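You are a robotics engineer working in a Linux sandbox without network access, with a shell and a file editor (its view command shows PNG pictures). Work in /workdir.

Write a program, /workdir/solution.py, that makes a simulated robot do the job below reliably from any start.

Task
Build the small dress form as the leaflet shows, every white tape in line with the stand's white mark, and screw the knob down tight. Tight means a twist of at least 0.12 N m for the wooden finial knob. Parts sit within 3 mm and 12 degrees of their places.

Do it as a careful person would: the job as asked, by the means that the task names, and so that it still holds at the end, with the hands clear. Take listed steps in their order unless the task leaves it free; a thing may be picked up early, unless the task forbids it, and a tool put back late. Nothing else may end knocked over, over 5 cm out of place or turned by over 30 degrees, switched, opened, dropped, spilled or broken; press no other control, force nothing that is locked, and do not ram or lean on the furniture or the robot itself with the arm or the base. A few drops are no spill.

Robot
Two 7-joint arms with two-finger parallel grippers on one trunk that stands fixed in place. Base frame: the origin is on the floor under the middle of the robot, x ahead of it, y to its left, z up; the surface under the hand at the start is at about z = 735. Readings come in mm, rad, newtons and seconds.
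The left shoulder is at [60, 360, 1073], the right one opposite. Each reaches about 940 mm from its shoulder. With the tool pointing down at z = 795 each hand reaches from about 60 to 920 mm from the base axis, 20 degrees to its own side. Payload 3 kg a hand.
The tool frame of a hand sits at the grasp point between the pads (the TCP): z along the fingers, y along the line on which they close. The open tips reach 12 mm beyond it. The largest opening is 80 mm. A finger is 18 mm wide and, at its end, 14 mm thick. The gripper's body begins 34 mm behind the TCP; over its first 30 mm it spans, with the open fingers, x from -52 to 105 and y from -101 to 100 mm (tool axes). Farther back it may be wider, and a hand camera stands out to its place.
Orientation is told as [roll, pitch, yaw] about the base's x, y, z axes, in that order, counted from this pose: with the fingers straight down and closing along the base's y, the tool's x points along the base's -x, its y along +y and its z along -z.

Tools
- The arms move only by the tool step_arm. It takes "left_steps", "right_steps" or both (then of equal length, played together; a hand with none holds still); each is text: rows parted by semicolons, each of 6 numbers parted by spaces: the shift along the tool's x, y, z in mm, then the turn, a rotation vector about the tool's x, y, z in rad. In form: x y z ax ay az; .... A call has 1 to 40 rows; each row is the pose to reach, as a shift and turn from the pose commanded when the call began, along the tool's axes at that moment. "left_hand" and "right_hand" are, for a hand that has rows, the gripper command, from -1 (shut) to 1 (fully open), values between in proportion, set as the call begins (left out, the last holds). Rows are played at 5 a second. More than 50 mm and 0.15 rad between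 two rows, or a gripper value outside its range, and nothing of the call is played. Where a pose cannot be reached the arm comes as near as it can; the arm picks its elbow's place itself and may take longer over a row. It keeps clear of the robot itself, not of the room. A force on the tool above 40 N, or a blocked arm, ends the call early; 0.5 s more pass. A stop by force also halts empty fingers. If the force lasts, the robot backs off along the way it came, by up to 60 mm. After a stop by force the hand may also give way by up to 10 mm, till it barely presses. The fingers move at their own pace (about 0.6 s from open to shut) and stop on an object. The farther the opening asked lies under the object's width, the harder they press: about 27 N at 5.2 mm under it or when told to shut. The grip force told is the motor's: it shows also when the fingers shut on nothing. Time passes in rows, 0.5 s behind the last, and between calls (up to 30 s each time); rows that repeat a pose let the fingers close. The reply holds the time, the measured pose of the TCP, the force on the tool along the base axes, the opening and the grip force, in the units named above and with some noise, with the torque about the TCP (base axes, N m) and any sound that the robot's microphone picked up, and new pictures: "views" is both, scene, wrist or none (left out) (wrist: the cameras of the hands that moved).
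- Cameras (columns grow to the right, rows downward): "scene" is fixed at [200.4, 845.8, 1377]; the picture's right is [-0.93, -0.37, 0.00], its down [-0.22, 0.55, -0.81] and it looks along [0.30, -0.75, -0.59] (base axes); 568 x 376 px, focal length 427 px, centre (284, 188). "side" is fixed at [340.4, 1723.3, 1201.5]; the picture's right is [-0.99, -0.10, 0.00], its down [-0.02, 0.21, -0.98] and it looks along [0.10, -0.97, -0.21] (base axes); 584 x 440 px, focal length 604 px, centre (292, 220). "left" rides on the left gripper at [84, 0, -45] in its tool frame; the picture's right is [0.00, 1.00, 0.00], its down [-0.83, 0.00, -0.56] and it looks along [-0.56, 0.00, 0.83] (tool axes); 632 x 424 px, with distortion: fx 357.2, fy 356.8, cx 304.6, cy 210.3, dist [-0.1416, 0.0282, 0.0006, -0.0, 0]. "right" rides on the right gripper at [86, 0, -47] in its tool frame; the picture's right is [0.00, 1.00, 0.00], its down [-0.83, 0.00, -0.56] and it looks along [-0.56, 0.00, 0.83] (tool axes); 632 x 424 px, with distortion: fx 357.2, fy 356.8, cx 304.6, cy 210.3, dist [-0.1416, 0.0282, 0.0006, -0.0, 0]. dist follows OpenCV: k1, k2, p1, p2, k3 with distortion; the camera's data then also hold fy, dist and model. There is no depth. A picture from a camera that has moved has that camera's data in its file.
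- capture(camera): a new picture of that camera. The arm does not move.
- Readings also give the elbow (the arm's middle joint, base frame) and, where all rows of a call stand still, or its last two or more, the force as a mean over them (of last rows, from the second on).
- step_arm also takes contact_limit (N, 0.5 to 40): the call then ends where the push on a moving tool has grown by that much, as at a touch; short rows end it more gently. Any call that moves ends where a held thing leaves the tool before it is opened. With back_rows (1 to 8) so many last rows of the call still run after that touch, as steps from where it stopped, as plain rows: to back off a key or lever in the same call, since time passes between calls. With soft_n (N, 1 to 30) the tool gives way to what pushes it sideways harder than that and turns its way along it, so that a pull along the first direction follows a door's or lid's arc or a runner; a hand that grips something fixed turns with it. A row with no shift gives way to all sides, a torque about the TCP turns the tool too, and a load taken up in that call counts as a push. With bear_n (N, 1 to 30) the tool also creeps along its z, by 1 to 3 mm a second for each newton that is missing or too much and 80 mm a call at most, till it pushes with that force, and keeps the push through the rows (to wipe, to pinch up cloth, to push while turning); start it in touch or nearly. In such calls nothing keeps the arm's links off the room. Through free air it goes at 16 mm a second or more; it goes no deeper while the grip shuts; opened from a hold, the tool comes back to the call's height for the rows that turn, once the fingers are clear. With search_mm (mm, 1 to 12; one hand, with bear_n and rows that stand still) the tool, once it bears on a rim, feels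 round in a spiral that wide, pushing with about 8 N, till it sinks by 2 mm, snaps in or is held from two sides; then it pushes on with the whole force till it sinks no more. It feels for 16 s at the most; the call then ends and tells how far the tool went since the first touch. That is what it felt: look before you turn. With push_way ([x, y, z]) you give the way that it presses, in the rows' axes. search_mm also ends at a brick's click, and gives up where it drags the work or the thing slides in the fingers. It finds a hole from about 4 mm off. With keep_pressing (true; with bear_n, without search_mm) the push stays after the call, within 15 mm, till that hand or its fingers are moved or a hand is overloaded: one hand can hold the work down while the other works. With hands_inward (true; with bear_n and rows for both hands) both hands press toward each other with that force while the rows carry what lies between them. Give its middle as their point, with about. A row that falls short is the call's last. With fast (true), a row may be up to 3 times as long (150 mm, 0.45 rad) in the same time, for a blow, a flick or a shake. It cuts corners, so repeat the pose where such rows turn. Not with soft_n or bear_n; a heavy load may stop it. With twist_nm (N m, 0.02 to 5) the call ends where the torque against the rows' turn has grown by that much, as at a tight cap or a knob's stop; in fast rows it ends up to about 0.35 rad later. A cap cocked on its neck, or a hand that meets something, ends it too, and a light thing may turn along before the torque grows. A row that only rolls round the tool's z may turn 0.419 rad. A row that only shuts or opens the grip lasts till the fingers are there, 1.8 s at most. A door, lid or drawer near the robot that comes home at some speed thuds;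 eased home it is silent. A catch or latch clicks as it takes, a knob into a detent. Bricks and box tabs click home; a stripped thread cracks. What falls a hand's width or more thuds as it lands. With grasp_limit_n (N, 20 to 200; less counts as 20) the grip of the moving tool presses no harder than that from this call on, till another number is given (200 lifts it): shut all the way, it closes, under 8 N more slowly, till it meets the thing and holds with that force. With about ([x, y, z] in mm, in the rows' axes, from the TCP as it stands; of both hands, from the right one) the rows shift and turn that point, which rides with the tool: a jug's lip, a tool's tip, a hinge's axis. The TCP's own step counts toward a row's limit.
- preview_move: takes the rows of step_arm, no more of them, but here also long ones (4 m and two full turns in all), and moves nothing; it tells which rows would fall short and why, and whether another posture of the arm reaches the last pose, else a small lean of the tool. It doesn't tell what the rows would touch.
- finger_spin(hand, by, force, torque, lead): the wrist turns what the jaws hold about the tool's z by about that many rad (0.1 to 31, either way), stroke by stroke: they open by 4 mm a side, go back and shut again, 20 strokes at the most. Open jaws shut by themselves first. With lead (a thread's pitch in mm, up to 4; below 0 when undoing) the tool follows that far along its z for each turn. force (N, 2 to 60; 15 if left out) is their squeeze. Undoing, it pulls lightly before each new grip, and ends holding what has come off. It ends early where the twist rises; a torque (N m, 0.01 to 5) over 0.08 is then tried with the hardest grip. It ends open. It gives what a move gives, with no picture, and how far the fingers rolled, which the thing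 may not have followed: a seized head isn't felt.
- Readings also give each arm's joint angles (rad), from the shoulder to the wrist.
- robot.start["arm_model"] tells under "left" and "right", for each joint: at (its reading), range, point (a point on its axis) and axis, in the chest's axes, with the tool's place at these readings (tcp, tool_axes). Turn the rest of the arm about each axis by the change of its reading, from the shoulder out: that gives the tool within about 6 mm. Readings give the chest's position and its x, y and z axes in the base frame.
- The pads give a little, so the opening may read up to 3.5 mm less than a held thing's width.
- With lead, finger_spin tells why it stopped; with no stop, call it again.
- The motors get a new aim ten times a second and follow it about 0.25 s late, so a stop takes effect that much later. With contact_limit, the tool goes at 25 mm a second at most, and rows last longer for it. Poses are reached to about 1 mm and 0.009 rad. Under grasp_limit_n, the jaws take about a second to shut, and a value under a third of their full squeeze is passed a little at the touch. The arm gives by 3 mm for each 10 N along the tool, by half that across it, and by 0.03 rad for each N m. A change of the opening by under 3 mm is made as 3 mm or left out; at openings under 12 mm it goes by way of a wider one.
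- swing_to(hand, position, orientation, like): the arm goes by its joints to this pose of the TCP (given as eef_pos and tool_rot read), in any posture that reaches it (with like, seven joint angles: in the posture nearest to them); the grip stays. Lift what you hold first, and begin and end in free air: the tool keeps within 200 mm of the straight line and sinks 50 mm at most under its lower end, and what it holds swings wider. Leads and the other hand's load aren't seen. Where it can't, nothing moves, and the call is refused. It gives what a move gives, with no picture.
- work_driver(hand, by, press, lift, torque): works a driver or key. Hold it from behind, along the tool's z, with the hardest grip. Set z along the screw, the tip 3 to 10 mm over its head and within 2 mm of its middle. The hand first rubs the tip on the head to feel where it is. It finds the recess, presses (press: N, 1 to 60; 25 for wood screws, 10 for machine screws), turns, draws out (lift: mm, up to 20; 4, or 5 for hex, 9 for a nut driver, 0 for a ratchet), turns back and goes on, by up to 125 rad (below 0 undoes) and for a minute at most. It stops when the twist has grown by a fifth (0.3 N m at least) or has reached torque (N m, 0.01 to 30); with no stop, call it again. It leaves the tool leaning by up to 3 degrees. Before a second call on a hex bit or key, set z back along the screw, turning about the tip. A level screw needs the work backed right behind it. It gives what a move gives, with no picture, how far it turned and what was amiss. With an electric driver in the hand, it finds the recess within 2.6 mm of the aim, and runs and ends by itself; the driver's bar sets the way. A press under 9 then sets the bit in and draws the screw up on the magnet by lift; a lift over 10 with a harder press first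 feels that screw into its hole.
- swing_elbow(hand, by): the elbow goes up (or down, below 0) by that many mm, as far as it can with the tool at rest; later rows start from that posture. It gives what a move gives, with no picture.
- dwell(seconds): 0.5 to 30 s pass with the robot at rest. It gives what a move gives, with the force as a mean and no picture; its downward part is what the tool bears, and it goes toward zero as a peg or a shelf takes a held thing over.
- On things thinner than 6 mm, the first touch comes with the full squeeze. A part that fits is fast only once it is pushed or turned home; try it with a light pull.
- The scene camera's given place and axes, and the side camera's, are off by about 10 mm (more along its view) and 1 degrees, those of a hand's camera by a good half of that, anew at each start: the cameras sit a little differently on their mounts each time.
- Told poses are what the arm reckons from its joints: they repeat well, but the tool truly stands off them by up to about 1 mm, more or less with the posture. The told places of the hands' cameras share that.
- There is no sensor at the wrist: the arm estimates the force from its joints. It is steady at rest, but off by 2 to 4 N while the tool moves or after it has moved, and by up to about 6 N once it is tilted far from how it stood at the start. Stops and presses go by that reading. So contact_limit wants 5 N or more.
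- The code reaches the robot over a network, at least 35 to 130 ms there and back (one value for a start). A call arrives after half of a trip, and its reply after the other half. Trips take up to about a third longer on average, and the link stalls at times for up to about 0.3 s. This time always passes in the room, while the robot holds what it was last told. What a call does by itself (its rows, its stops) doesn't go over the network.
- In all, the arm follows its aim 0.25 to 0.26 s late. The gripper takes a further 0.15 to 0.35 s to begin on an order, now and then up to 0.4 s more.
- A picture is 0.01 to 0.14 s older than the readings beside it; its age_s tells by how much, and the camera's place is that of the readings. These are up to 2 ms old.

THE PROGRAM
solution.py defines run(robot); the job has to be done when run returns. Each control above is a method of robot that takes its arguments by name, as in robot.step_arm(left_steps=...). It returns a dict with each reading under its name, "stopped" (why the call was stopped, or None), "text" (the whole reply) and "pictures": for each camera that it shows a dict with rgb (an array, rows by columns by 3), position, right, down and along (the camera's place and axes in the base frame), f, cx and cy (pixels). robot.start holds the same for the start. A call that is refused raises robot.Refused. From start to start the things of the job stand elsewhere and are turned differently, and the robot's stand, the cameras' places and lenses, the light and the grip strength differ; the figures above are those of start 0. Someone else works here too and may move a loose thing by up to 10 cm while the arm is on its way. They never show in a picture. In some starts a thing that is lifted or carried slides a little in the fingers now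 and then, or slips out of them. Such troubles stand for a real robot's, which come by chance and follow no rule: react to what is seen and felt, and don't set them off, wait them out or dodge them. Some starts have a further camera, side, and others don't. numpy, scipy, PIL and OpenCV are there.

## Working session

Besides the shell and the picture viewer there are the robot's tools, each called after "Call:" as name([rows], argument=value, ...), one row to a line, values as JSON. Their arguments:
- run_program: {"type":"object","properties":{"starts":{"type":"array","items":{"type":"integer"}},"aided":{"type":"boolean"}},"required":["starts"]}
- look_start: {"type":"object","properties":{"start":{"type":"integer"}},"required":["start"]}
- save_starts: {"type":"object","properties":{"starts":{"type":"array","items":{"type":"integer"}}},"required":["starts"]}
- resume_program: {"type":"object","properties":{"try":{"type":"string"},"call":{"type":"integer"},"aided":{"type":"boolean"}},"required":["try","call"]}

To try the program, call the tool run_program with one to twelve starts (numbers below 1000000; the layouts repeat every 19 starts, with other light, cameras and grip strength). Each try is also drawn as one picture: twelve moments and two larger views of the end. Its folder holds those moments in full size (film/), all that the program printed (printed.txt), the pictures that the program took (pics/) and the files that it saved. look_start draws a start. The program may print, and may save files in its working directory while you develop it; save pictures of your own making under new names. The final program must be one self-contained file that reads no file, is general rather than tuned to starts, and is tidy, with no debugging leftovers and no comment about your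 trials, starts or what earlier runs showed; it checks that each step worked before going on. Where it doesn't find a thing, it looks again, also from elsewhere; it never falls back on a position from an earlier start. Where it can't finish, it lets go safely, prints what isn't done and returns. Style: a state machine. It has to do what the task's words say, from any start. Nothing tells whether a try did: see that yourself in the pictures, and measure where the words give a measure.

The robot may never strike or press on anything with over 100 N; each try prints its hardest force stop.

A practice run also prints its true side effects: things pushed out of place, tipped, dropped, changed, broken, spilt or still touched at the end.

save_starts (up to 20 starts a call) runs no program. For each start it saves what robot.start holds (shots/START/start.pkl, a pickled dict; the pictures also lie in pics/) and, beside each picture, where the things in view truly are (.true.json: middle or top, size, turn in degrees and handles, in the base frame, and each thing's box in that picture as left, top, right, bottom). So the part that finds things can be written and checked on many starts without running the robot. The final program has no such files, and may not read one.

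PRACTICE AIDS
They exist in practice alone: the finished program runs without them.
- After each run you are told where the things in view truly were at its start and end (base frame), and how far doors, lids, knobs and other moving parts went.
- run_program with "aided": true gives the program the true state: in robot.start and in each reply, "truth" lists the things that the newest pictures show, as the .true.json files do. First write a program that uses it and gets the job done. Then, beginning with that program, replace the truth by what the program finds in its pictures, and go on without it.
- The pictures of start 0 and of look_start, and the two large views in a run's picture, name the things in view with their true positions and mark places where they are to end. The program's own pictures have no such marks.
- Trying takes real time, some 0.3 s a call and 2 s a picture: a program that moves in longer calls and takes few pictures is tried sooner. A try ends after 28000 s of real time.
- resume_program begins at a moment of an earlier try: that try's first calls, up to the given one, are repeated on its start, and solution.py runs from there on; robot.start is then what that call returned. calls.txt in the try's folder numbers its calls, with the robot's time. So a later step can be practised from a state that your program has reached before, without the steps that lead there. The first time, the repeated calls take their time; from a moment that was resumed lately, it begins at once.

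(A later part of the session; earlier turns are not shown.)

```bash
cd /workdir && ls && wc -l src/*.py && cat build.py && cat src/00_head.py src/10_shapes.py
```

```text
build.py
cam0.py
debug_part.py
dev.py
gridcal.py
kin0.py
lib0.py
mont.py
pics
replay.py
runs
shots
solution.py
src
start0
tmp
   97 src/00_head.py
  152 src/10_shapes.py
  259 src/20_vision.py
  277 src/30_find.py
  199 src/40_arm.py
  157 src/50_plan.py
  512 src/60_job.py
 1653 total
import glob,sys,re
code=''.join(open(f).read() for f in sorted(glob.glob('/workdir/src/*.py')))
if 'final' in sys.argv: code=''.join(l for l in code.splitlines(True) if not l.rstrip().endswith('#dbg'))
else: code+=open('/workdir/debug_part.py').read()
for extra in sys.argv[1:]:
    if extra.endswith('.pkl'):
        import pickle,os; d=pickle.load(open(extra,'rb')); k=re.search(r'start(\d+)',extra)[1]; d['start']=pickle.load(open(sorted(glob.glob(f'/workdir/runs/*_start{k}/start.pkl'))[-1],'rb')); d['start'].pop('pictures',0)
        if os.environ.get('STATE'): d['state']=os.environ['STATE']
        code+='\nRESUME=pickle.loads(%r)\n'%pickle.dumps(d)
    if extra.endswith('.py'): code+='\n'+open(extra).read()
open('/workdir/solution.py','w').write(code); compile(code,'solution.py','exec'); print(len(code.splitlines()),'lines')
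"""Builds the small dress form: threads the parts on the stand's rod and screws the knob down.

Lengths are in mm, angles in rad, poses are 4 x 4 matrices in the robot's base frame.
"""
import copy
import itertools
from collections import Counter, namedtuple
from enum import Enum, auto

import cv2
import numpy as np
from scipy.spatial.transform import Rotation

TABLE_Z = 735.0
BOARD_Z = 741.0
BOARD_SIZE = np.array([360.0, 880.0])
UP = np.array([0.0, 0.0, 1.0])
TOOL_DOWN = np.diag([-1.0, 1.0, -1.0])
DEGREE = np.pi / 180


# ---------------------------------------------------------------- geometry

def turn(vector):
    return cv2.Rodrigues(np.array(vector, float))[0]


def frame(position=(0, 0, 0), axes=np.eye(3)):
    pose = np.eye(4)
    pose[:3, :3], pose[:3, 3] = axes, position
    return pose


def inverse(pose):
    return frame(-pose[:3, 3] @ pose[:3, :3], pose[:3, :3].T)


def apply(pose, points):
    return np.asarray(points, float) @ pose[:3, :3].T + pose[:3, 3]


def turn_vector(axes):
    return cv2.Rodrigues(np.ascontiguousarray(axes))[0].ravel()


def offset(pose, origin):
    """Shift and turn that lead from origin to pose, along the base's axes."""
    return np.r_[pose[:3, 3] - origin[:3, 3], turn_vector(pose[:3, :3] @ origin[:3, :3].T)]


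def nudged(pose, step):
    """The pose after a shift and a turn about its own origin, along the base's axes."""
    return frame(pose[:3, 3] + step[:3], turn(step[3:6]) @ pose[:3, :3])


def shifted(pose, shift):
    return frame(pose[:3, 3] + shift, pose[:3, :3])


def at_height(pose, z):
    return shifted(pose, (z - pose[2, 3]) * UP)


def upright(position, yaw):
    return frame(position, turn(yaw * UP))


def tool_pose(position, yaw=0.0, pitch=0.0, roll=0.0):
    return frame(position, Rotation.from_euler("xyz", [roll, pitch, yaw]).as_matrix() @ TOOL_DOWN)


def yaw_of(pose):
    return np.arctan2(pose[1, 0] - pose[0, 1], pose[0, 0] + pose[1, 1])


def tilt_of(pose):
    return np.arccos(np.clip(pose[2, 2], -1, 1))


def wrap(angle):
    return (angle + np.pi) % (2 * np.pi) - np.pi


def norm(vectors):
    return np.linalg.norm(vectors, axis=-1)


def box(*spans):
    """The corners of a box with these spans along x, y and z."""
    return np.array(list(itertools.product(*spans)), float)


def apart(pose, other):
    """Distance of two poses as seen from above."""
    return norm(pose[:2, 3] - other[:2, 3])


# ---------------------------------------------------------------- the kit

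OUTLINE, CREASE, DARK, LIGHT = range(4)
Edge = namedtuple("Edge", "points ways kind colour")
AROUND = np.linspace(0, 2 * np.pi, 48, endpoint=False)


def ring(height, half_length, front=None, back=None, power=2.4):
    """A level circle or superellipse round the z axis; the front is toward -y."""
    if front is None:
        front, back, power = half_length, half_length, 2.0
    c, s = np.cos(AROUND), np.sin(AROUND)
    x = half_length * np.sign(c) * np.abs(c) ** (2 / power)
    y = np.where(s < 0, -front, back) * np.abs(s) ** (2 / power)
    return np.c_[x, y, np.full(len(x), height)]


def oblong(height, half_x, y0, y1, count=5):
    """Points along the sides of a level rectangle, anticlockwise, and the ways along them."""
    corners = np.array([[-half_x, y0, height], [half_x, y0, height], [half_x, y1, height], [-half_x, y1, height]])
    ways = np.roll(corners, -1, 0) - corners
    points = corners[:, None] + np.linspace(0.25, 0.75, count)[:, None] * ways[:, None]
    return points.reshape(-1, 3), np.repeat(ways / norm(ways)[:, None], count, 0)


def loop(points):
    """A closed line's points and the ways along it."""
    ways = np.roll(points, -1, 0) - np.roll(points, 1, 0)
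    return points, ways / norm(ways)[:, None]


class Shape:
    """A body lofted through rings. Its origin is at the foot of its axis, which is that of its hole."""

    def __init__(self, name, colour, rings, bore=None, taped=False, soft=False, flat_top=True):
        self.name, self.colour, self.taped, self.soft, self.flat_top = name, colour, taped, soft, flat_top
        self.skin = np.array([ring(*row) for row in rings])
        self.points = self.skin.reshape(-1, 3)
        low, high = self.points.min(0), self.points.max(0)
        self.size, self.middle, self.height = high - low, (high + low) / 2, high[2]
        self.tape = None
        if taped:
            self.bore = oblong(self.height, 5.3, -3.3, 3.3)
            self.tape = np.array([0.0, self.skin[-1, :, 1].min() + 4.2, self.height])
        else:
            self.bore = loop(ring(self.height, bore)[::2]) if bore else None

    def edges(self, eye, project):
        """The edges that a camera at eye sees."""
        pixels = project(self.points).astype(np.float32)
        hull = cv2.convexHull(pixels, clockwise=True, returnPoints=False).ravel()
        ahead = np.roll(hull, -1)
        lengths = norm(pixels[ahead] - pixels[hull])
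        ends = np.cumsum(lengths)
        along = (np.arange(72) + 0.5) / 72 * ends[-1]
        side = np.searchsorted(ends, along)
        a, b = hull[side], ahead[side]
        ways = self.points[b] - self.points[a]
        points = self.points[b] - ways * ((ends[side] - along) / lengths[side])[:, None]
        solid = np.abs(a // len(AROUND) - b // len(AROUND)) <= 1
        found = [Edge(points[solid], ways[solid], OUTLINE, self.colour)]
        if eye[2] > self.height + 8:
            if self.flat_top:
                rim, ways = loop(self.skin[-1])
                facing = np.einsum("ij,ij->i", np.cross(ways, UP), eye - rim) > 0.35 * (eye[2] - self.height)
                found.append(Edge(rim[facing], ways[facing], CREASE, self.colour))
            if self.bore:
                found.append(Edge(*self.bore, DARK, self.colour))
        return found


def uncovered(edges, project, covers, margin=3):
    """What is left of edges a margin of pixels beside some convex bodies."""
    sides = []
    for body in covers:
        corners = cv2.convexHull(project(body).astype(np.float32), clockwise=True)[:, 0]
        ways = np.roll(corners, -1, 0) - corners
        sides.append((corners, ways[:, ::-1] * [-1, 1] / (norm(ways)[:, None] + 1e-9)))
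    for edge in edges:
        pixels, clear = project(edge.points), np.ones(len(edge.points), bool)
        for corners, normals in sides:
            clear &= (pixels @ normals.T - (corners * normals).sum(1)).max(1) > margin
        yield edge._replace(points=edge.points[clear], ways=edge.ways[clear])


class Knob(Shape):
    """A ball on a collar."""

    COLLAR = [(0, 9.4), (4, 9.4)]
    BALL = [(7, 9.5), (10, 12.6), (14, 13.2), (18, 13.4), (22, 13.1), (25, 11.9), (28, 8.9), (31, 4)]

    def __init__(self, colour):
        super().__init__("knob", colour, self.COLLAR + self.BALL, flat_top=False)
        self.collar, self.ball = (Shape("", colour, rings, flat_top=False) for rings in (self.COLLAR, self.BALL))

    def edges(self, eye, project):
        return [*uncovered(self.collar.edges(eye, project), project, [self.ball.points], 0),
                *uncovered(self.ball.edges(eye, project), project, [self.collar.points], 0)]


# Half length, front and back of the torso every 10 mm from the hips up; a slice is 20 mm of it.
TORSO = [(41.8, 24.0, 27.8), (43.0, 25.8, 29.4), (42.5, 25.6, 28.6), (41.5, 25.3, 28.0), (38.4, 23.2, 25.6),
         (35.5, 21.6, 23.0), (31.4, 21.3, 20.5), (30.5, 20.7, 19.6), (30.6, 21.0, 19.6), (33.4, 25.0, 20.4),
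         (35.7, 27.5, 20.8), (37.3, 30.8, 21.3), (39.0, 31.4, 21.7), (41.2, 28.2, 21.5), (43.6, 24.6, 21.5)]
SHOULDERS = [(0, *TORSO[-1]), (6, 45.7, 23.5, 21.6), (11, 45.6, 21.7, 21.0, 2.33), (16, 36.7, 17.5, 18.7, 2.13),
             (22, 17.0, 13.5, 14.0, 2.0)]

# A colour is its hue and the spread of it in degrees, then the least and the greatest saturation.
WOOD = (21, 9, 0.25, 0.6)
FELTS = {"purple": (280, 25, 0.1, 1), "blue": (226, 20, 0.1, 1), "teal": (181, 22, 0.1, 1), "green": (116, 30, 0.1, 1),
         "yellow": (45, 8, 0.35, 1), "orange": (24, 8, 0.4, 1), "red": (2, 7, 0.25, 1)}
COLUMN = Shape("column", WOOD, [(0, 17), (4, 17), (22, 15.5), (35, 17), (40, 17)], bore=6.8)
SLICES = [Shape(name + " slice", colour, [(10 * k, *TORSO[2 * i + k]) for k in range(3)], taped=True, soft=True)
          for i, (name, colour) in enumerate(FELTS.items())]
PINK = Shape("pink slice", (347, 9, 0.15, 0.55), SHOULDERS, taped=True, soft=True, flat_top=False)
NECK = Shape("neck", (39, 14, 0.11, 0.4), [(0, 13), (16, 13)], bore=6.5, soft=True)
CAP = Shape("neck cap", (39, 10, 0.35, 1), [(0, 16), (7, 16), (9.5, 13), (11, 8)], bore=2.8, flat_top=False)
KNOB = Knob(WOOD)

# The leaflet's order, and the height of each part's foot over the foot of the stand.
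ORDER = [COLUMN, *SLICES, PINK, NECK, CAP, KNOB]
SEAT = dict(zip(ORDER, np.cumsum([18] + [shape.height - 0.1 * shape.soft for shape in ORDER[:-1]])))
ROD_TOP = 256.0
TIP_Z = BOARD_Z + ROD_TOP


class Stand(Shape):
    """The black foot with its white mark, under the parts that are on it already.

    The grey rod hardly shows against the board, so it is only known from the foot.
    """

    MARK = np.array([[0.0, -56.2, 11.5], [0.0, -21.8, 18.0]])
    ROD = np.r_[ring(18, 5.5), ring(ROD_TOP, 5.5)]

    def __init__(self, stacked=()):
        super().__init__("stand", None, [(0, 54), (3, 56.2), (10, 56.2), (18, 17)], flat_top=False)
        self.tape = self.MARK[0] + 0.3 * (self.MARK[1] - self.MARK[0])
        self.stacked = list(stacked)
        self.bodies = [shape.points + SEAT[shape] * UP for shape in stacked] + [self.ROD]

    def edges(self, eye, project):
        line, way = np.linspace(*self.MARK, 12)[1:-1], self.MARK[1] - self.MARK[0]
        foot = [Edge(line + [2.8 * side, 0, 0], np.tile(side * way, (len(line), 1)), LIGHT, None) for side in (1, -1)]
        foot.append(super().edges(eye, project)[0]._replace(kind=DARK))
        found = list(uncovered(foot, project, self.bodies))
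        for level, shape in enumerate(self.stacked):
            seat = SEAT[shape] * UP
            outline = shape.edges(eye - seat, lambda points: project(points + seat))[0]
            found += uncovered([outline._replace(points=outline.points + seat)], project, self.bodies[level + 1:])
        return found
```

```bash
cd /workdir && cat src/20_vision.py
```

```text
# ---------------------------------------------------------------- pictures

class View:
    """One picture of a hand camera, with what is needed to measure in it."""

    def __init__(self, picture, camera):
        self.camera, self.rgb = camera, picture["rgb"]
        self.told = frame(picture["position"], np.c_[picture["right"], picture["down"], picture["along"]])
        self.focal = np.array([picture["f"], picture.get("fy", picture["f"])])
        self.centre = np.array([picture["cx"], picture["cy"]])
        self.dist = np.array(picture.get("dist", [0.0] * 5), float)
        self.hidden = np.zeros(self.rgb.shape[:2], np.uint8)
        self.layers = None

    @property
    def pose(self):
        return self.told @ self.camera.correction

    def bare(self, origin=np.eye(4)):
        """The same picture with nothing hidden, measuring in the frame of origin."""
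        view = copy.copy(self)
        view.told, view.hidden = inverse(origin) @ self.told, np.zeros_like(self.hidden)
        return view

    def local(self, points):
        pose = self.pose
        return (points - pose[:3, 3]) @ pose[:3, :3]

    def pixels(self, local):
        xy = local[..., :2] / np.maximum(local[..., 2:], 1.0)
        r2 = np.minimum((xy ** 2).sum(-1, keepdims=True), 2.5)
        k1, k2, p1, p2, k3 = self.dist
        skew = np.array([p2, p1])
        bent = xy * (1 + r2 * (k1 + r2 * (k2 + r2 * k3)) + 2 * (xy @ skew)[..., None]) + r2 * skew
        return bent * self.focal + self.centre

    def project(self, points):
        return self.pixels(self.local(np.asarray(points, float)))

    def rays(self, pixels):
        matrix = np.array([[self.focal[0], 0, self.centre[0]], [0, self.focal[1], self.centre[1]], [0, 0, 1]])
        xy = cv2.undistortPoints(np.array(pixels, float).reshape(-1, 1, 2), matrix, self.dist)[:, 0]
        return np.c_[xy, np.ones(len(xy))] @ self.pose[:3, :3].T

    def on_level(self, pixels, z):
        """Where the pixels' rays meet the level z; rays that point upward end far away."""
        rays, eye = self.rays(pixels), self.pose[:3, 3]
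        return eye + rays * ((z - eye[2]) / np.minimum(rays[:, 2], -0.02))[:, None]

    def scale(self, point):
        """Pixels per mm at a point."""
        return self.focal[0] / max(self.local(np.asarray(point, float))[2], 30.0)

    def hide(self, points, margin=3):
        """Marks the pixels behind a convex body as not to be measured."""
        hull = cv2.convexHull(np.clip(self.project(points), -2000, 2000).astype(np.int32))
        cv2.fillConvexPoly(self.hidden, hull, 1)
        cv2.polylines(self.hidden, [hull], True, 1, 2 * margin)

    def shows(self, pixels, border=3):
        rows, columns = self.hidden.shape
        inside = np.all((pixels >= border) & (pixels < np.array([columns, rows]) - border), -1)
        u, v = np.clip(pixels, 0, [columns - 1, rows - 1]).astype(int).T
        return inside & (self.hidden[v, u] == 0)

    def sample(self, pixels):
        """Lab colour and balanced RGB at an array of pixels."""
        if self.layers is None:
            rgb = cv2.GaussianBlur(self.rgb.astype(np.float32), (0, 0), 0.6) * self.camera.balance
            self.layers = cv2.cvtColor(np.clip(rgb / 255, 0, 1), cv2.COLOR_RGB2Lab), rgb
        if pixels is None:
            return self.layers
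        where = np.atleast_3d(pixels).astype(np.float32) if pixels.ndim == 3 else pixels[None].astype(np.float32)
        found = [cv2.remap(layer, where, None, cv2.INTER_LINEAR, borderMode=cv2.BORDER_REPLICATE)
                 for layer in self.layers]
        return found if pixels.ndim == 3 else [layer[0] for layer in found]


class Camera:
    """What is learnt about a hand camera: its colour balance and how it really sits on its mount."""

    def __init__(self):
        self.correction, self.calibrated = np.eye(4), False
        self.balance = np.ones(3, np.float32)

    def balance_on(self, views):
        """The board is the coolest grey of any size in the pictures."""
        small = [cv2.resize(view.rgb[:300], None, fx=1 / 8, fy=1 / 8, interpolation=cv2.INTER_AREA) for view in views]
        rgb = np.concatenate([image.reshape(-1, 3) for image in small]).astype(float)
        rgb = rgb[(rgb.min(1) > 30) & (rgb.max(1) < 240)]
        tint = np.log(rgb / rgb[:, 1:2])
        warmth = tint[:, 0] - tint[:, 2]
        low, high = np.percentile(warmth, [5, 25])
        self.balance = np.exp(-np.median(tint[(warmth >= low) & (warmth <= high)], 0)).astype(np.float32)
        for view in views:
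            view.layers = None


def ramp(value, low, high):
    return np.clip((value - low) / (high - low), 0, 1)


def hue_and_saturation(rgb):
    hsv = cv2.cvtColor(np.atleast_3d(rgb) if rgb.ndim == 3 else rgb[None], cv2.COLOR_RGB2HSV).reshape(rgb.shape)
    return hsv[..., 0], hsv[..., 1] * hsv[..., 2] / (hsv[..., 2] + 8)


def likeness(rgb, colour):
    """How much colours look like a part's, from 0 to 1. A colour of None is black."""
    hue, saturation = hue_and_saturation(rgb)
    if colour is None:
        return ramp(saturation, 0.45, 0.3)
    wanted, width, palest, richest = colour
    return (ramp(np.abs((hue - wanted + 180) % 360 - 180), 1.6 * width, width)
            * ramp(saturation, 0.6 * palest, 1.2 * palest) * ramp(saturation, richest + 0.08, richest))


# ---------------------------------------------------------------- fitting shapes to pictures

Match = namedtuple("Match", "thing view points normals pixels weights kinds")
FREE = np.array([30, 30, 10, 0.35, 0.35, 1.0])
FLAT = np.array([30, 30, 0.2, 0.002, 0.002, 1.0])
MOUNT = np.array([10, 10, 12, 0.015, 0.015, 0.015])
SQUASH_SPREAD = 0.008
STEPS = np.arange(-20, 21)
SLOPE = np.array([(STEPS - at) * np.exp(-0.5 * ((STEPS - at) / 1.8) ** 2) for at in STEPS[5:-5]]) / 3.24
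INSIDE = np.array([(STEPS < at - 1) & (STEPS >= at - 5) for at in STEPS[5:-5]]) / 4.0
OUTSIDE = INSIDE[::-1, ::-1]


class Thing:
    """A shape at a pose. A soft thing in the fingers is squashed along an axis of its own."""

    def __init__(self, shape, pose, spread=FREE):
        self.shape, self.pose = shape, pose
        self.expected, self.spread = pose, spread
        self.squash, self.expected_squash, self.squash_axis = 0.0, 0.0, None
        self.ignored = []
        self.support, self.matches = 0.0, []

    def stretch(self, points):
        """How far each point moves when the thing is squashed flat."""
        if self.squash_axis is None:
            return np.zeros_like(points)
        return -np.outer((points - self.shape.middle) @ self.squash_axis, self.squash_axis)

    def place(self, points):
        return apply(self.pose, points + self.squash * self.stretch(points))

    @property
    def middle(self):
        return apply(self.pose, self.shape.middle)

    @property
    def hull(self):
        return self.place(self.shape.points)

    def match(self, view, reach):
        """Looks for the shape's edges in the view, up to reach pixels across where they should be."""
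        eye = apply(inverse(self.pose), view.pose[:3, 3])
        edges = self.shape.edges(eye, lambda points: view.project(self.place(points)))
        points, ways = np.concatenate([edge.points for edge in edges]), np.concatenate([edge.ways for edge in edges])
        owners = np.repeat(np.arange(len(edges)), [len(edge.points) for edge in edges])
        kinds = np.array([edge.kind for edge in edges])[owners]
        pixels = view.project(self.place(points))
        along = view.project(self.place(points + 0.02 * ways / norm(ways)[:, None])) - pixels
        normals = along[:, ::-1] * [-1, 1] / (norm(along)[:, None] + 1e-9)
        keep = view.shows(pixels) & ~np.isin(kinds, self.ignored)
        if keep.sum() < 8:
            return None
        points, owners, kinds, pixels, normals = points[keep], owners[keep], kinds[keep], pixels[keep], normals[keep]
        step = max(0.5, reach / 14)
        lab, rgb = view.sample(pixels[:, None] + step * STEPS[:, None] * normals[:, None])
        rise = SLOPE @ lab
        strength = norm(rise * [0.7, 1, 1])
        like = np.concatenate([likeness(rgb[owners == owner], edges[owner].colour) for owner in np.unique(owners)])
        inside, outside = like @ INSIDE.T, like @ OUTSIDE.T
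        kind = kinds[:, None]
        strength = np.select([kind == OUTLINE, kind == CREASE, kind == DARK],
                             [strength * (0.2 + inside) * (1.3 - outside) / 1.56, strength * inside,
                              np.maximum(rise[..., 0], 0) * (0.2 + outside)], np.maximum(-rise[..., 0], 0))
        peaks = (strength[:, 1:-1] >= strength[:, :-2]) & (strength[:, 1:-1] > strength[:, 2:])
        nearness = np.exp(-0.5 * (step * STEPS[6:-6] / reach) ** 2)
        score = np.sqrt(strength[:, 1:-1]) * peaks * nearness
        best, rows = score.argmax(1) + 1, np.arange(len(score))
        pure = np.where(kind >= DARK, np.abs(rise[..., 0]), norm(rise * [0.7, 1, 1]))
        before, peak, after = (pure[rows, best + i] for i in (-1, 0, 1))
        fine = np.clip(0.5 * (after - before) / np.maximum(2 * peak - before - after, 1e-3), -1, 1)
        found = pixels + (step * (STEPS[5:-5][best] + fine))[:, None] * normals
        weights = ramp(strength[rows, best], 0.6, 5.0) * (score.max(1) > 0) * view.shows(found)
        if reach > 4:
            weights *= kinds != CREASE
        return Match(self, view, points, normals, found, weights, kinds)


def misses(match):
    """How far, in pixels, each of the model's edge points is from the edge found for it."""
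    return np.einsum("ij,ij->i", match.view.project(match.thing.place(match.points)) - match.pixels, match.normals)


def adjust(matches, things, cameras, tolerance):
    """One robust Gauss-Newton step on the things' poses and squash and on the cameras' mounts."""
    first = {id(item): 7 * i for i, item in enumerate([*things, *cameras])}
    hessian, slope = np.zeros((7 * len(first),) * 2), np.zeros(7 * len(first))
    for item in [*things, *cameras]:
        if isinstance(item, Camera):
            drift, spread = np.r_[offset(item.correction, np.eye(4)), 0], MOUNT
        else:
            drift, spread = np.r_[offset(item.pose, item.expected), item.squash - item.expected_squash], item.spread
        own, stiffness = first[id(item)] + np.arange(7), np.r_[spread, SQUASH_SPREAD] ** -2.0
        hessian[own, own] += stiffness
        slope[own] += stiffness * drift
    for match in matches:
        thing, view, miss = match.thing, match.view, misses(match)
        world = thing.place(match.points)
        local = view.local(world)
        here = view.pixels(local)
        pull = np.stack([((view.pixels(local + 0.01 * axis) - here) * match.normals).sum(1) / 0.01
                         for axis in np.eye(3)], 1)
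        push = pull @ view.pose[:3, :3].T
        blocks = [push, np.cross(world - thing.pose[:3, 3], push),
                  (push * (thing.stretch(match.points) @ thing.pose[:3, :3].T)).sum(1)]
        own = first[id(thing)] + np.arange(7)
        if id(view.camera) in first:
            axes = view.camera.correction[:3, :3].T
            blocks += [-pull @ axes, -np.cross(local, pull) @ axes]
            own = np.r_[own, first[id(view.camera)] + np.arange(6)]
        jacobian = np.column_stack(blocks)
        weights = match.weights / (1 + (miss / tolerance) ** 2) ** 2 / (2 * tolerance) ** 2
        hessian[np.ix_(own, own)] += jacobian.T @ (jacobian * weights[:, None])
        slope[own] += jacobian.T @ (weights * miss)
    step = -np.linalg.solve(hessian, slope)
    for item in [*things, *cameras]:
        own = step[first[id(item)]:][:7]
        if isinstance(item, Camera):
            item.correction = nudged(item.correction, own)
        else:
            item.pose, item.squash = nudged(item.pose, own), np.clip(item.squash + own[6], 0, 0.45)


def fit(sightings, reach, cameras=()):
    """Fits things to the views that show them, from up to reach mm off; sightings are (thing, view) pairs.

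    Each thing's support becomes the share of its edge points that lie on an edge in the pictures.
    """
    things = list({id(thing): thing for thing, _ in sightings}.values())
    spans = [max(reach * view.scale(thing.middle), 2.0) for thing, view in sightings]
    levels = int(np.ceil(np.log(max(spans) / 2) / np.log(1.6)))
    for level in [0, *range(levels + 1), levels]:
        now = [max(span / 1.6 ** level, 2.0) for span in spans]
        matches = [match for (thing, view), span in zip(sightings, now) if (match := thing.match(view, span))]
        for _ in range(3):
            adjust(matches, things, cameras, 0.45 * np.median(now))
    for thing in things:
        thing.matches = [match for match in matches if match.thing is thing]
        scores = [(np.sqrt(m.weights) * ramp(np.abs(misses(m)), 1.8, 0.9))[m.kinds != CREASE] for m in thing.matches]
        thing.support = np.concatenate(scores).mean() if sum(map(len, scores)) >= 12 else 0.0
```

```bash
cd /workdir && cat src/30_find.py
```

```text
# ---------------------------------------------------------------- finding things

CELL, LEVEL = 2.5, BOARD_Z + 15
GRID_X, GRID_Y = np.arange(180, 950, CELL), np.arange(-900, 900, CELL)
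GRID = np.stack(np.meshgrid(GRID_X, GRID_Y, indexing="ij"), -1)


def from_above(view, z):
    """The view's colours laid out on the level z over GRID, and where it shows that level."""
    points = np.dstack([GRID, np.full(GRID.shape[:2], z)])
    local = view.local(points)
    pixels = view.pixels(local)
    seen = view.shows(pixels.reshape(-1, 2), 1).reshape(GRID.shape[:2])
    seen &= (norm(local[..., :2]) < 1.4 * local[..., 2]) & (norm(local) < 2.0 * (view.pose[2, 3] - z))
    return view.sample(pixels)[1], seen


def band_mean(values, seen, inner, outer):
    """Mean of the seen cells between two radii round each cell, and the share of them that is seen."""
    reach = int(outer / CELL)
    radius = CELL * np.hypot(*np.mgrid[-reach:reach + 1, -reach:reach + 1])
    kernel = ((radius >= inner) & (radius <= outer)).astype(np.float32)
    share = cv2.filter2D(seen.astype(np.float32), -1, kernel / kernel.sum())
    return cv2.filter2D((values * seen).astype(np.float32), -1, kernel / kernel.sum()) / (share + 1e-3), share


def guesses(view, level, shape, allowed, most=3):
    """Rough poses of blobs that have the shape's colour and size, the likeliest first."""
    rgb, seen = level
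    length, width = shape.size[:2]
    if shape.colour is None:
        grey = rgb.max(-1)
        like = ramp(grey / np.median(grey[seen & allowed]), 0.8, 0.5) * likeness(rgb, None)
    else:
        like = likeness(rgb, shape.colour)
    body, share = band_mean(like, seen, 0.3 * width * (shape.colour is None), 0.45 * width)
    score = body - band_mean(like, seen, 0.5 * length + 8, 0.5 * length + 18)[0]
    if shape is NECK:
        wall = band_mean(rgb[..., 1], seen, 8, 12)[0]
        hole = ramp(band_mean(rgb[..., 1], seen, 0, 4)[0] / (wall + 1), 0.9, 0.4)
        score = 0.5 * score + hole * band_mean(like, seen, 8, 12)[0]
    score = cv2.GaussianBlur(score * (share > 0.7) * allowed, (0, 0), 0.12 * width / CELL)
    for _ in range(most):
        peak = np.unravel_index(score.argmax(), score.shape)
        if score[peak] < 0.22:
            return
        near = norm(GRID - GRID[peak]) < 0.5 * length + 12
        score[near] = 0
        centre, yaw = GRID[peak], 0.0
        if shape.taped:
            mass = (like * seen)[near] + 1e-6
            centre = np.average(GRID[near], 0, mass)
            axis = np.linalg.eigh(np.cov(GRID[near].T, aweights=mass))[1][:, 1]
            yaw = np.arctan2(axis[1], axis[0])
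        middle = view.on_level(view.project([*centre, LEVEL]), BOARD_Z + 0.6 * shape.height)[0]
        yield upright([*middle[:2], BOARD_Z], yaw)


def tape_contrast(thing, view):
    """How much whiter it is where the tape should be than beside it."""
    spots = thing.shape.tape + np.array([[x, y, 0] for x in (0, -8, 8) for y in (-1.5, 0, 1.5)])
    pixels = view.project(thing.place(spots))
    if not view.shows(pixels).all():
        return 0.0
    white = view.sample(pixels)[1].min(1).reshape(3, 3).mean(1)
    return float(1 - white[1:].max() / (white[0] + 1))


def face_front(thing, views, yaws):
    """Turns a thing about its middle by the one of these angles that puts its tape on white."""
    def turned(yaw):
        centre = frame(thing.shape.middle)
        return Thing(thing.shape, thing.pose @ centre @ upright((0, 0, 0), yaw) @ inverse(centre), thing.spread)
    return max(map(turned, yaws), key=lambda option: sum(tape_contrast(option, view) for view in views))


def locate(shape, pose, views, reach, spread=FLAT):
    """Fits the shape to the views from a rough pose."""
    thing = Thing(shape, pose, spread)
    fit([(thing, view) for view in views], reach)
    if shape.tape is not None:
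        thing = face_front(thing, views, np.arange(0, 360, 180 if shape.taped else 3) * DEGREE)
        fit([(thing, view) for view in views], 4)
    return thing


def in_sight(view, point):
    return view.shows(view.project([point]), 8)[0] and norm(view.local(point)) < 2.0 * (view.pose[2, 3] - point[2])


def find_board(views):
    """Pose of the middle of the grey board, with its length along y."""
    grey, count = np.zeros((2, *GRID.shape[:2]), np.float32)
    for view in views:
        rgb, seen = from_above(view, BOARD_Z)
        rgb = cv2.blur(rgb, (3, 3)) + 1
        grey += seen * ramp(np.abs(np.log(rgb[..., 0] / rgb[..., 2]) - 0.01), 0.11, 0.04) * (rgb[..., 1] > 40)
        count += seen
    grey /= np.maximum(count, 1)
    best = None
    for yaw in np.arange(-12, 13, 1.0) * DEGREE:
        steps = CELL * np.arange(-110, 111), CELL * np.arange(-205, 206)
        local = np.abs(np.stack(np.meshgrid(*steps, indexing="ij"), -1) @ turn(yaw * UP)[:2, :2])
        outside = (local - BOARD_SIZE / 2).max(-1)
        kernel = np.where(outside < 0, np.where(outside > -25, 1.0, 0.2), -1.0 * (outside < 25))
        score = cv2.filter2D(grey, -1, kernel.astype(np.float32), borderType=cv2.BORDER_CONSTANT)
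        peak = np.unravel_index(score.argmax(), score.shape)
        if best is None or score[peak] > best[0]:
            best = score[peak], upright([*GRID[peak], BOARD_Z], yaw)
    return best[1]


def beyond(board, xy):
    """How far points are outside the board's edge; negative on the board."""
    return (np.abs((np.asarray(xy) - board[:2, 3]) @ board[:2, :2]) - BOARD_SIZE / 2).max(-1)


def find_leaflet(views, board, things):
    """Points on the leaflet, which leans back from the front of the print that is seen behind the board."""
    local = (GRID - board[:2, 3]) @ board[:2, :2]
    behind = (local[..., 0] > BOARD_SIZE[0] / 2 + 12) & (np.abs(local[..., 1]) < BOARD_SIZE[1] / 2 + 40)
    for thing in things:
        behind &= norm(GRID - thing.middle[:2]) > thing.shape.size[0] / 2 + 25
    ink = np.zeros(GRID.shape[:2], bool)
    for view in views:
        rgb, seen = from_above(view, TABLE_Z)
        image = np.clip(rgb, 0, 255).astype(np.uint8)
        darker = (1 - (image + 1.0) / (cv2.medianBlur(image, 21) + 1.0)).max(-1) > 0.25
        ink |= darker & behind & (cv2.erode(seen.astype(np.uint8), np.ones((5, 5), np.uint8)) > 0)
    count, labels = cv2.connectedComponents(cv2.dilate(ink.astype(np.uint8), np.ones((17, 17), np.uint8)))
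    sizes = np.bincount(labels[ink], minlength=count)
    if sizes.max() < 150:
        return np.empty((0, 3))
    cells = np.argwhere(ink & (labels == sizes.argmax()))[:, ::-1].astype(np.int32)
    sheet = cv2.fillConvexPoly(np.zeros(ink.shape, np.uint8), cv2.convexHull(cells), 1)
    sheet = cv2.dilate(sheet, np.ones((7, 13), np.uint8))
    front = [(GRID_X[sheet[:, j].argmax()], GRID_Y[j]) for j in np.flatnonzero(sheet.any(0))[::5]]
    return np.array([[x + 0.45 * rise, y, TABLE_Z + rise] for x, y in front for rise in range(0, 281, 14)])


def colour_share(thing, view):
    """How much of the thing's top, or of its side if the top glares, has its colour."""
    skin = thing.shape.skin[[-1, len(thing.shape.skin) // 2], ::3] * [0.75, 0.75, 1]
    return likeness(view.sample(view.project(thing.place(skin)))[1], thing.shape.colour).mean(1).max()


def merit(thing, views):
    """How well a fitted thing agrees with the views, from 0 to 1."""
    return thing.support * min(1.0, 0.3 + np.mean([colour_share(thing, view) for view in views]))


def sightings_in(views, shapes, allowed):
    """Every likely place of each shape in each view, as (view, thing) pairs."""
    found = []
    for view in views:
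        level = from_above(view, LEVEL)
        found += [(view, locate(shape, pose, [view], 10))
                  for shape in shapes for pose in guesses(view, level, shape, allowed)]
    return [(view, thing) for view, thing in found if merit(thing, [view]) > 0.4]


def agree(sightings):
    """For each shape the sightings of the place that the views speak for most; no two share a place."""
    groups = []
    for view, thing in sightings:
        group = [(other_view, other) for other_view, other in sightings
                 if other.shape is thing.shape and apart(other.pose, thing.pose) < 30]
        views = {seen_in for seen_in, _ in sightings if in_sight(seen_in, thing.middle)} | {view}
        total = sum(merit(other, [other_view]) ** 3 for other_view, other in group)
        groups.append((total / (len(views) + 0.5), merit(thing, [view]), thing, group))
    chosen = {}
    for _, _, thing, group in sorted(groups, key=lambda entry: entry[:2], reverse=True):
        if thing.shape not in chosen and all(apart(thing.pose, other.pose) > 22 for other, _ in chosen.values()):
            chosen[thing.shape] = thing, group
    return chosen


def lies_flat(pose):
    return tilt_of(pose) < 4 * DEGREE and abs(pose[2, 3] - BOARD_Z) < 2.5


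def resolve(chosen, cameras=()):
    """Fits each thing to the views of the camera that saw it most, together with the mounts of these cameras."""
    things, matches, pairs = [], [], []
    for best, group in chosen.values():
        thing = Thing(best.shape, best.pose, FLAT)
        things.append(thing)
        group = [(view, other) for view, other in group
                 if abs(wrap(yaw_of(other.pose) - yaw_of(best.pose))) < 15 * DEGREE or best.shape.tape is None]
        camera = Counter(view.camera for view, _ in group).most_common(1)[0][0]
        for view, other in group:
            if view.camera is camera:
                matches += [match._replace(thing=thing, points=apply(spin_between(other, best), match.points))
                            for match in other.matches]
                pairs.append((thing, view))
    if not things:
        return {}
    for tolerance in (20, 12, 7, 4, 2, 1, 1):
        adjust(matches, things, cameras, tolerance)
    for thing in things:
        if thing.shape in ORDER[:-1]:
            flat, free = Thing(thing.shape, thing.pose, FLAT), Thing(thing.shape, thing.pose)
            for trial in (flat, free):
                fit([(trial, view) for other, view in pairs if other is thing], 4)
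            if not lies_flat(free.pose) and free.support > max(0.5, flat.support + 0.05):
                thing.pose, thing.spread = free.pose, FREE
    fit(pairs, 2, cameras)
    return {thing.shape: thing for thing in things}


def spin_between(thing, other):
    """The turn about its axis that tells two fits of a round thing apart; none for a thing with a front."""
    return upright((0, 0, 0), (thing.shape.tape is None) * (yaw_of(thing.pose) - yaw_of(other.pose)))


def find_bare_stand(views, allowed):
    shape = Stand()
    stand = resolve(agree(sightings_in(views, [shape], allowed))).get(shape)
    return stand and locate(shape, stand.pose, [view for view in views if in_sight(view, stand.middle)], 3)


def find_loaded_stand(views, allowed, shape, last_pose):
    """The stand under its parts, which may hide the mark; it is tried at several angles in each likely place."""
    places, best = [last_pose], None
    for view in views:
        places += [pose for pose in guesses(view, from_above(view, LEVEL), shape, allowed, 1)
                   if all(apart(pose, other) > 8 for other in places)]
    for spin, place in itertools.product((0, 30, -30, 60, -60), places):
        stand = Thing(shape, upright(place[:3, 3], yaw_of(last_pose) + spin * DEGREE), FLAT)
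        pairs = [(stand, view) for view in views if in_sight(view, stand.middle)]
        if pairs:
            fit(pairs, 12)
            best = stand if stand.support > (best.support if best else 0.55) else best
        if best and best.support > 0.72:
            break
    return best


def refit(thing, view, reach):
    """The loose thing as a close view shows it, flat on the board unless it clearly isn't."""
    free = Thing(thing.shape, thing.pose, FLAT if thing.shape is KNOB else FREE)
    fit([(free, view)], reach)
    flat = Thing(thing.shape, upright([*free.pose[:2, 3], BOARD_Z], yaw_of(free.pose)), FLAT)
    fit([(flat, view)], 3)
    return flat if flat.support > free.support - 0.12 else free


STEADY = np.array([1.0, 0.6, 0.7, 0.04, 0.025, 0.03])
SLIDING = np.array([8, 0.6, 8, 0.04, 0.3, 0.03])
SLIDES = [(0, 0, 0), (0, 8, 0), (9, 0, 0), (-9, 0, 0), (0, 0, 0.35), (0, 0, -0.35), (0, 6, 0.7), (0, 6, -0.7)]


def fit_in_hand(shape, pose, view, width, spread, ignored=()):
    """Fits the held thing in the tool's frame, centred between the pads and squashed to their width."""
    thing = Thing(shape, shifted(pose, [0, -apply(pose, shape.middle)[1], 0]), spread)
    thing.ignored = ignored
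    if shape is KNOB:
        for body in finger_bodies(width):
            view.hide(body, 4)
    if shape.soft:
        thing.squash = thing.expected_squash = max(0.0, 1 - (width + 1.4) / np.ptp(thing.hull[:, 1]))
        thing.squash_axis = thing.pose[1, :3]
    fit([(thing, view)], 3 if spread is STEADY else 6)
    return thing


def find_in_hand(shape, expected, view, width):
    """The held thing in the tool's frame; it may have slid along the pads or turned between them."""
    best = fit_in_hand(shape, expected, view, width, STEADY)
    for along, down, pitch in SLIDES:
        if best.support < 0.75:
            guess = frame((along, 0, down), turn([0, pitch, 0])) @ expected
            thing = fit_in_hand(shape, guess, view, width, SLIDING)
            best = thing if thing.support > best.support + 0.08 else best
    return best
```

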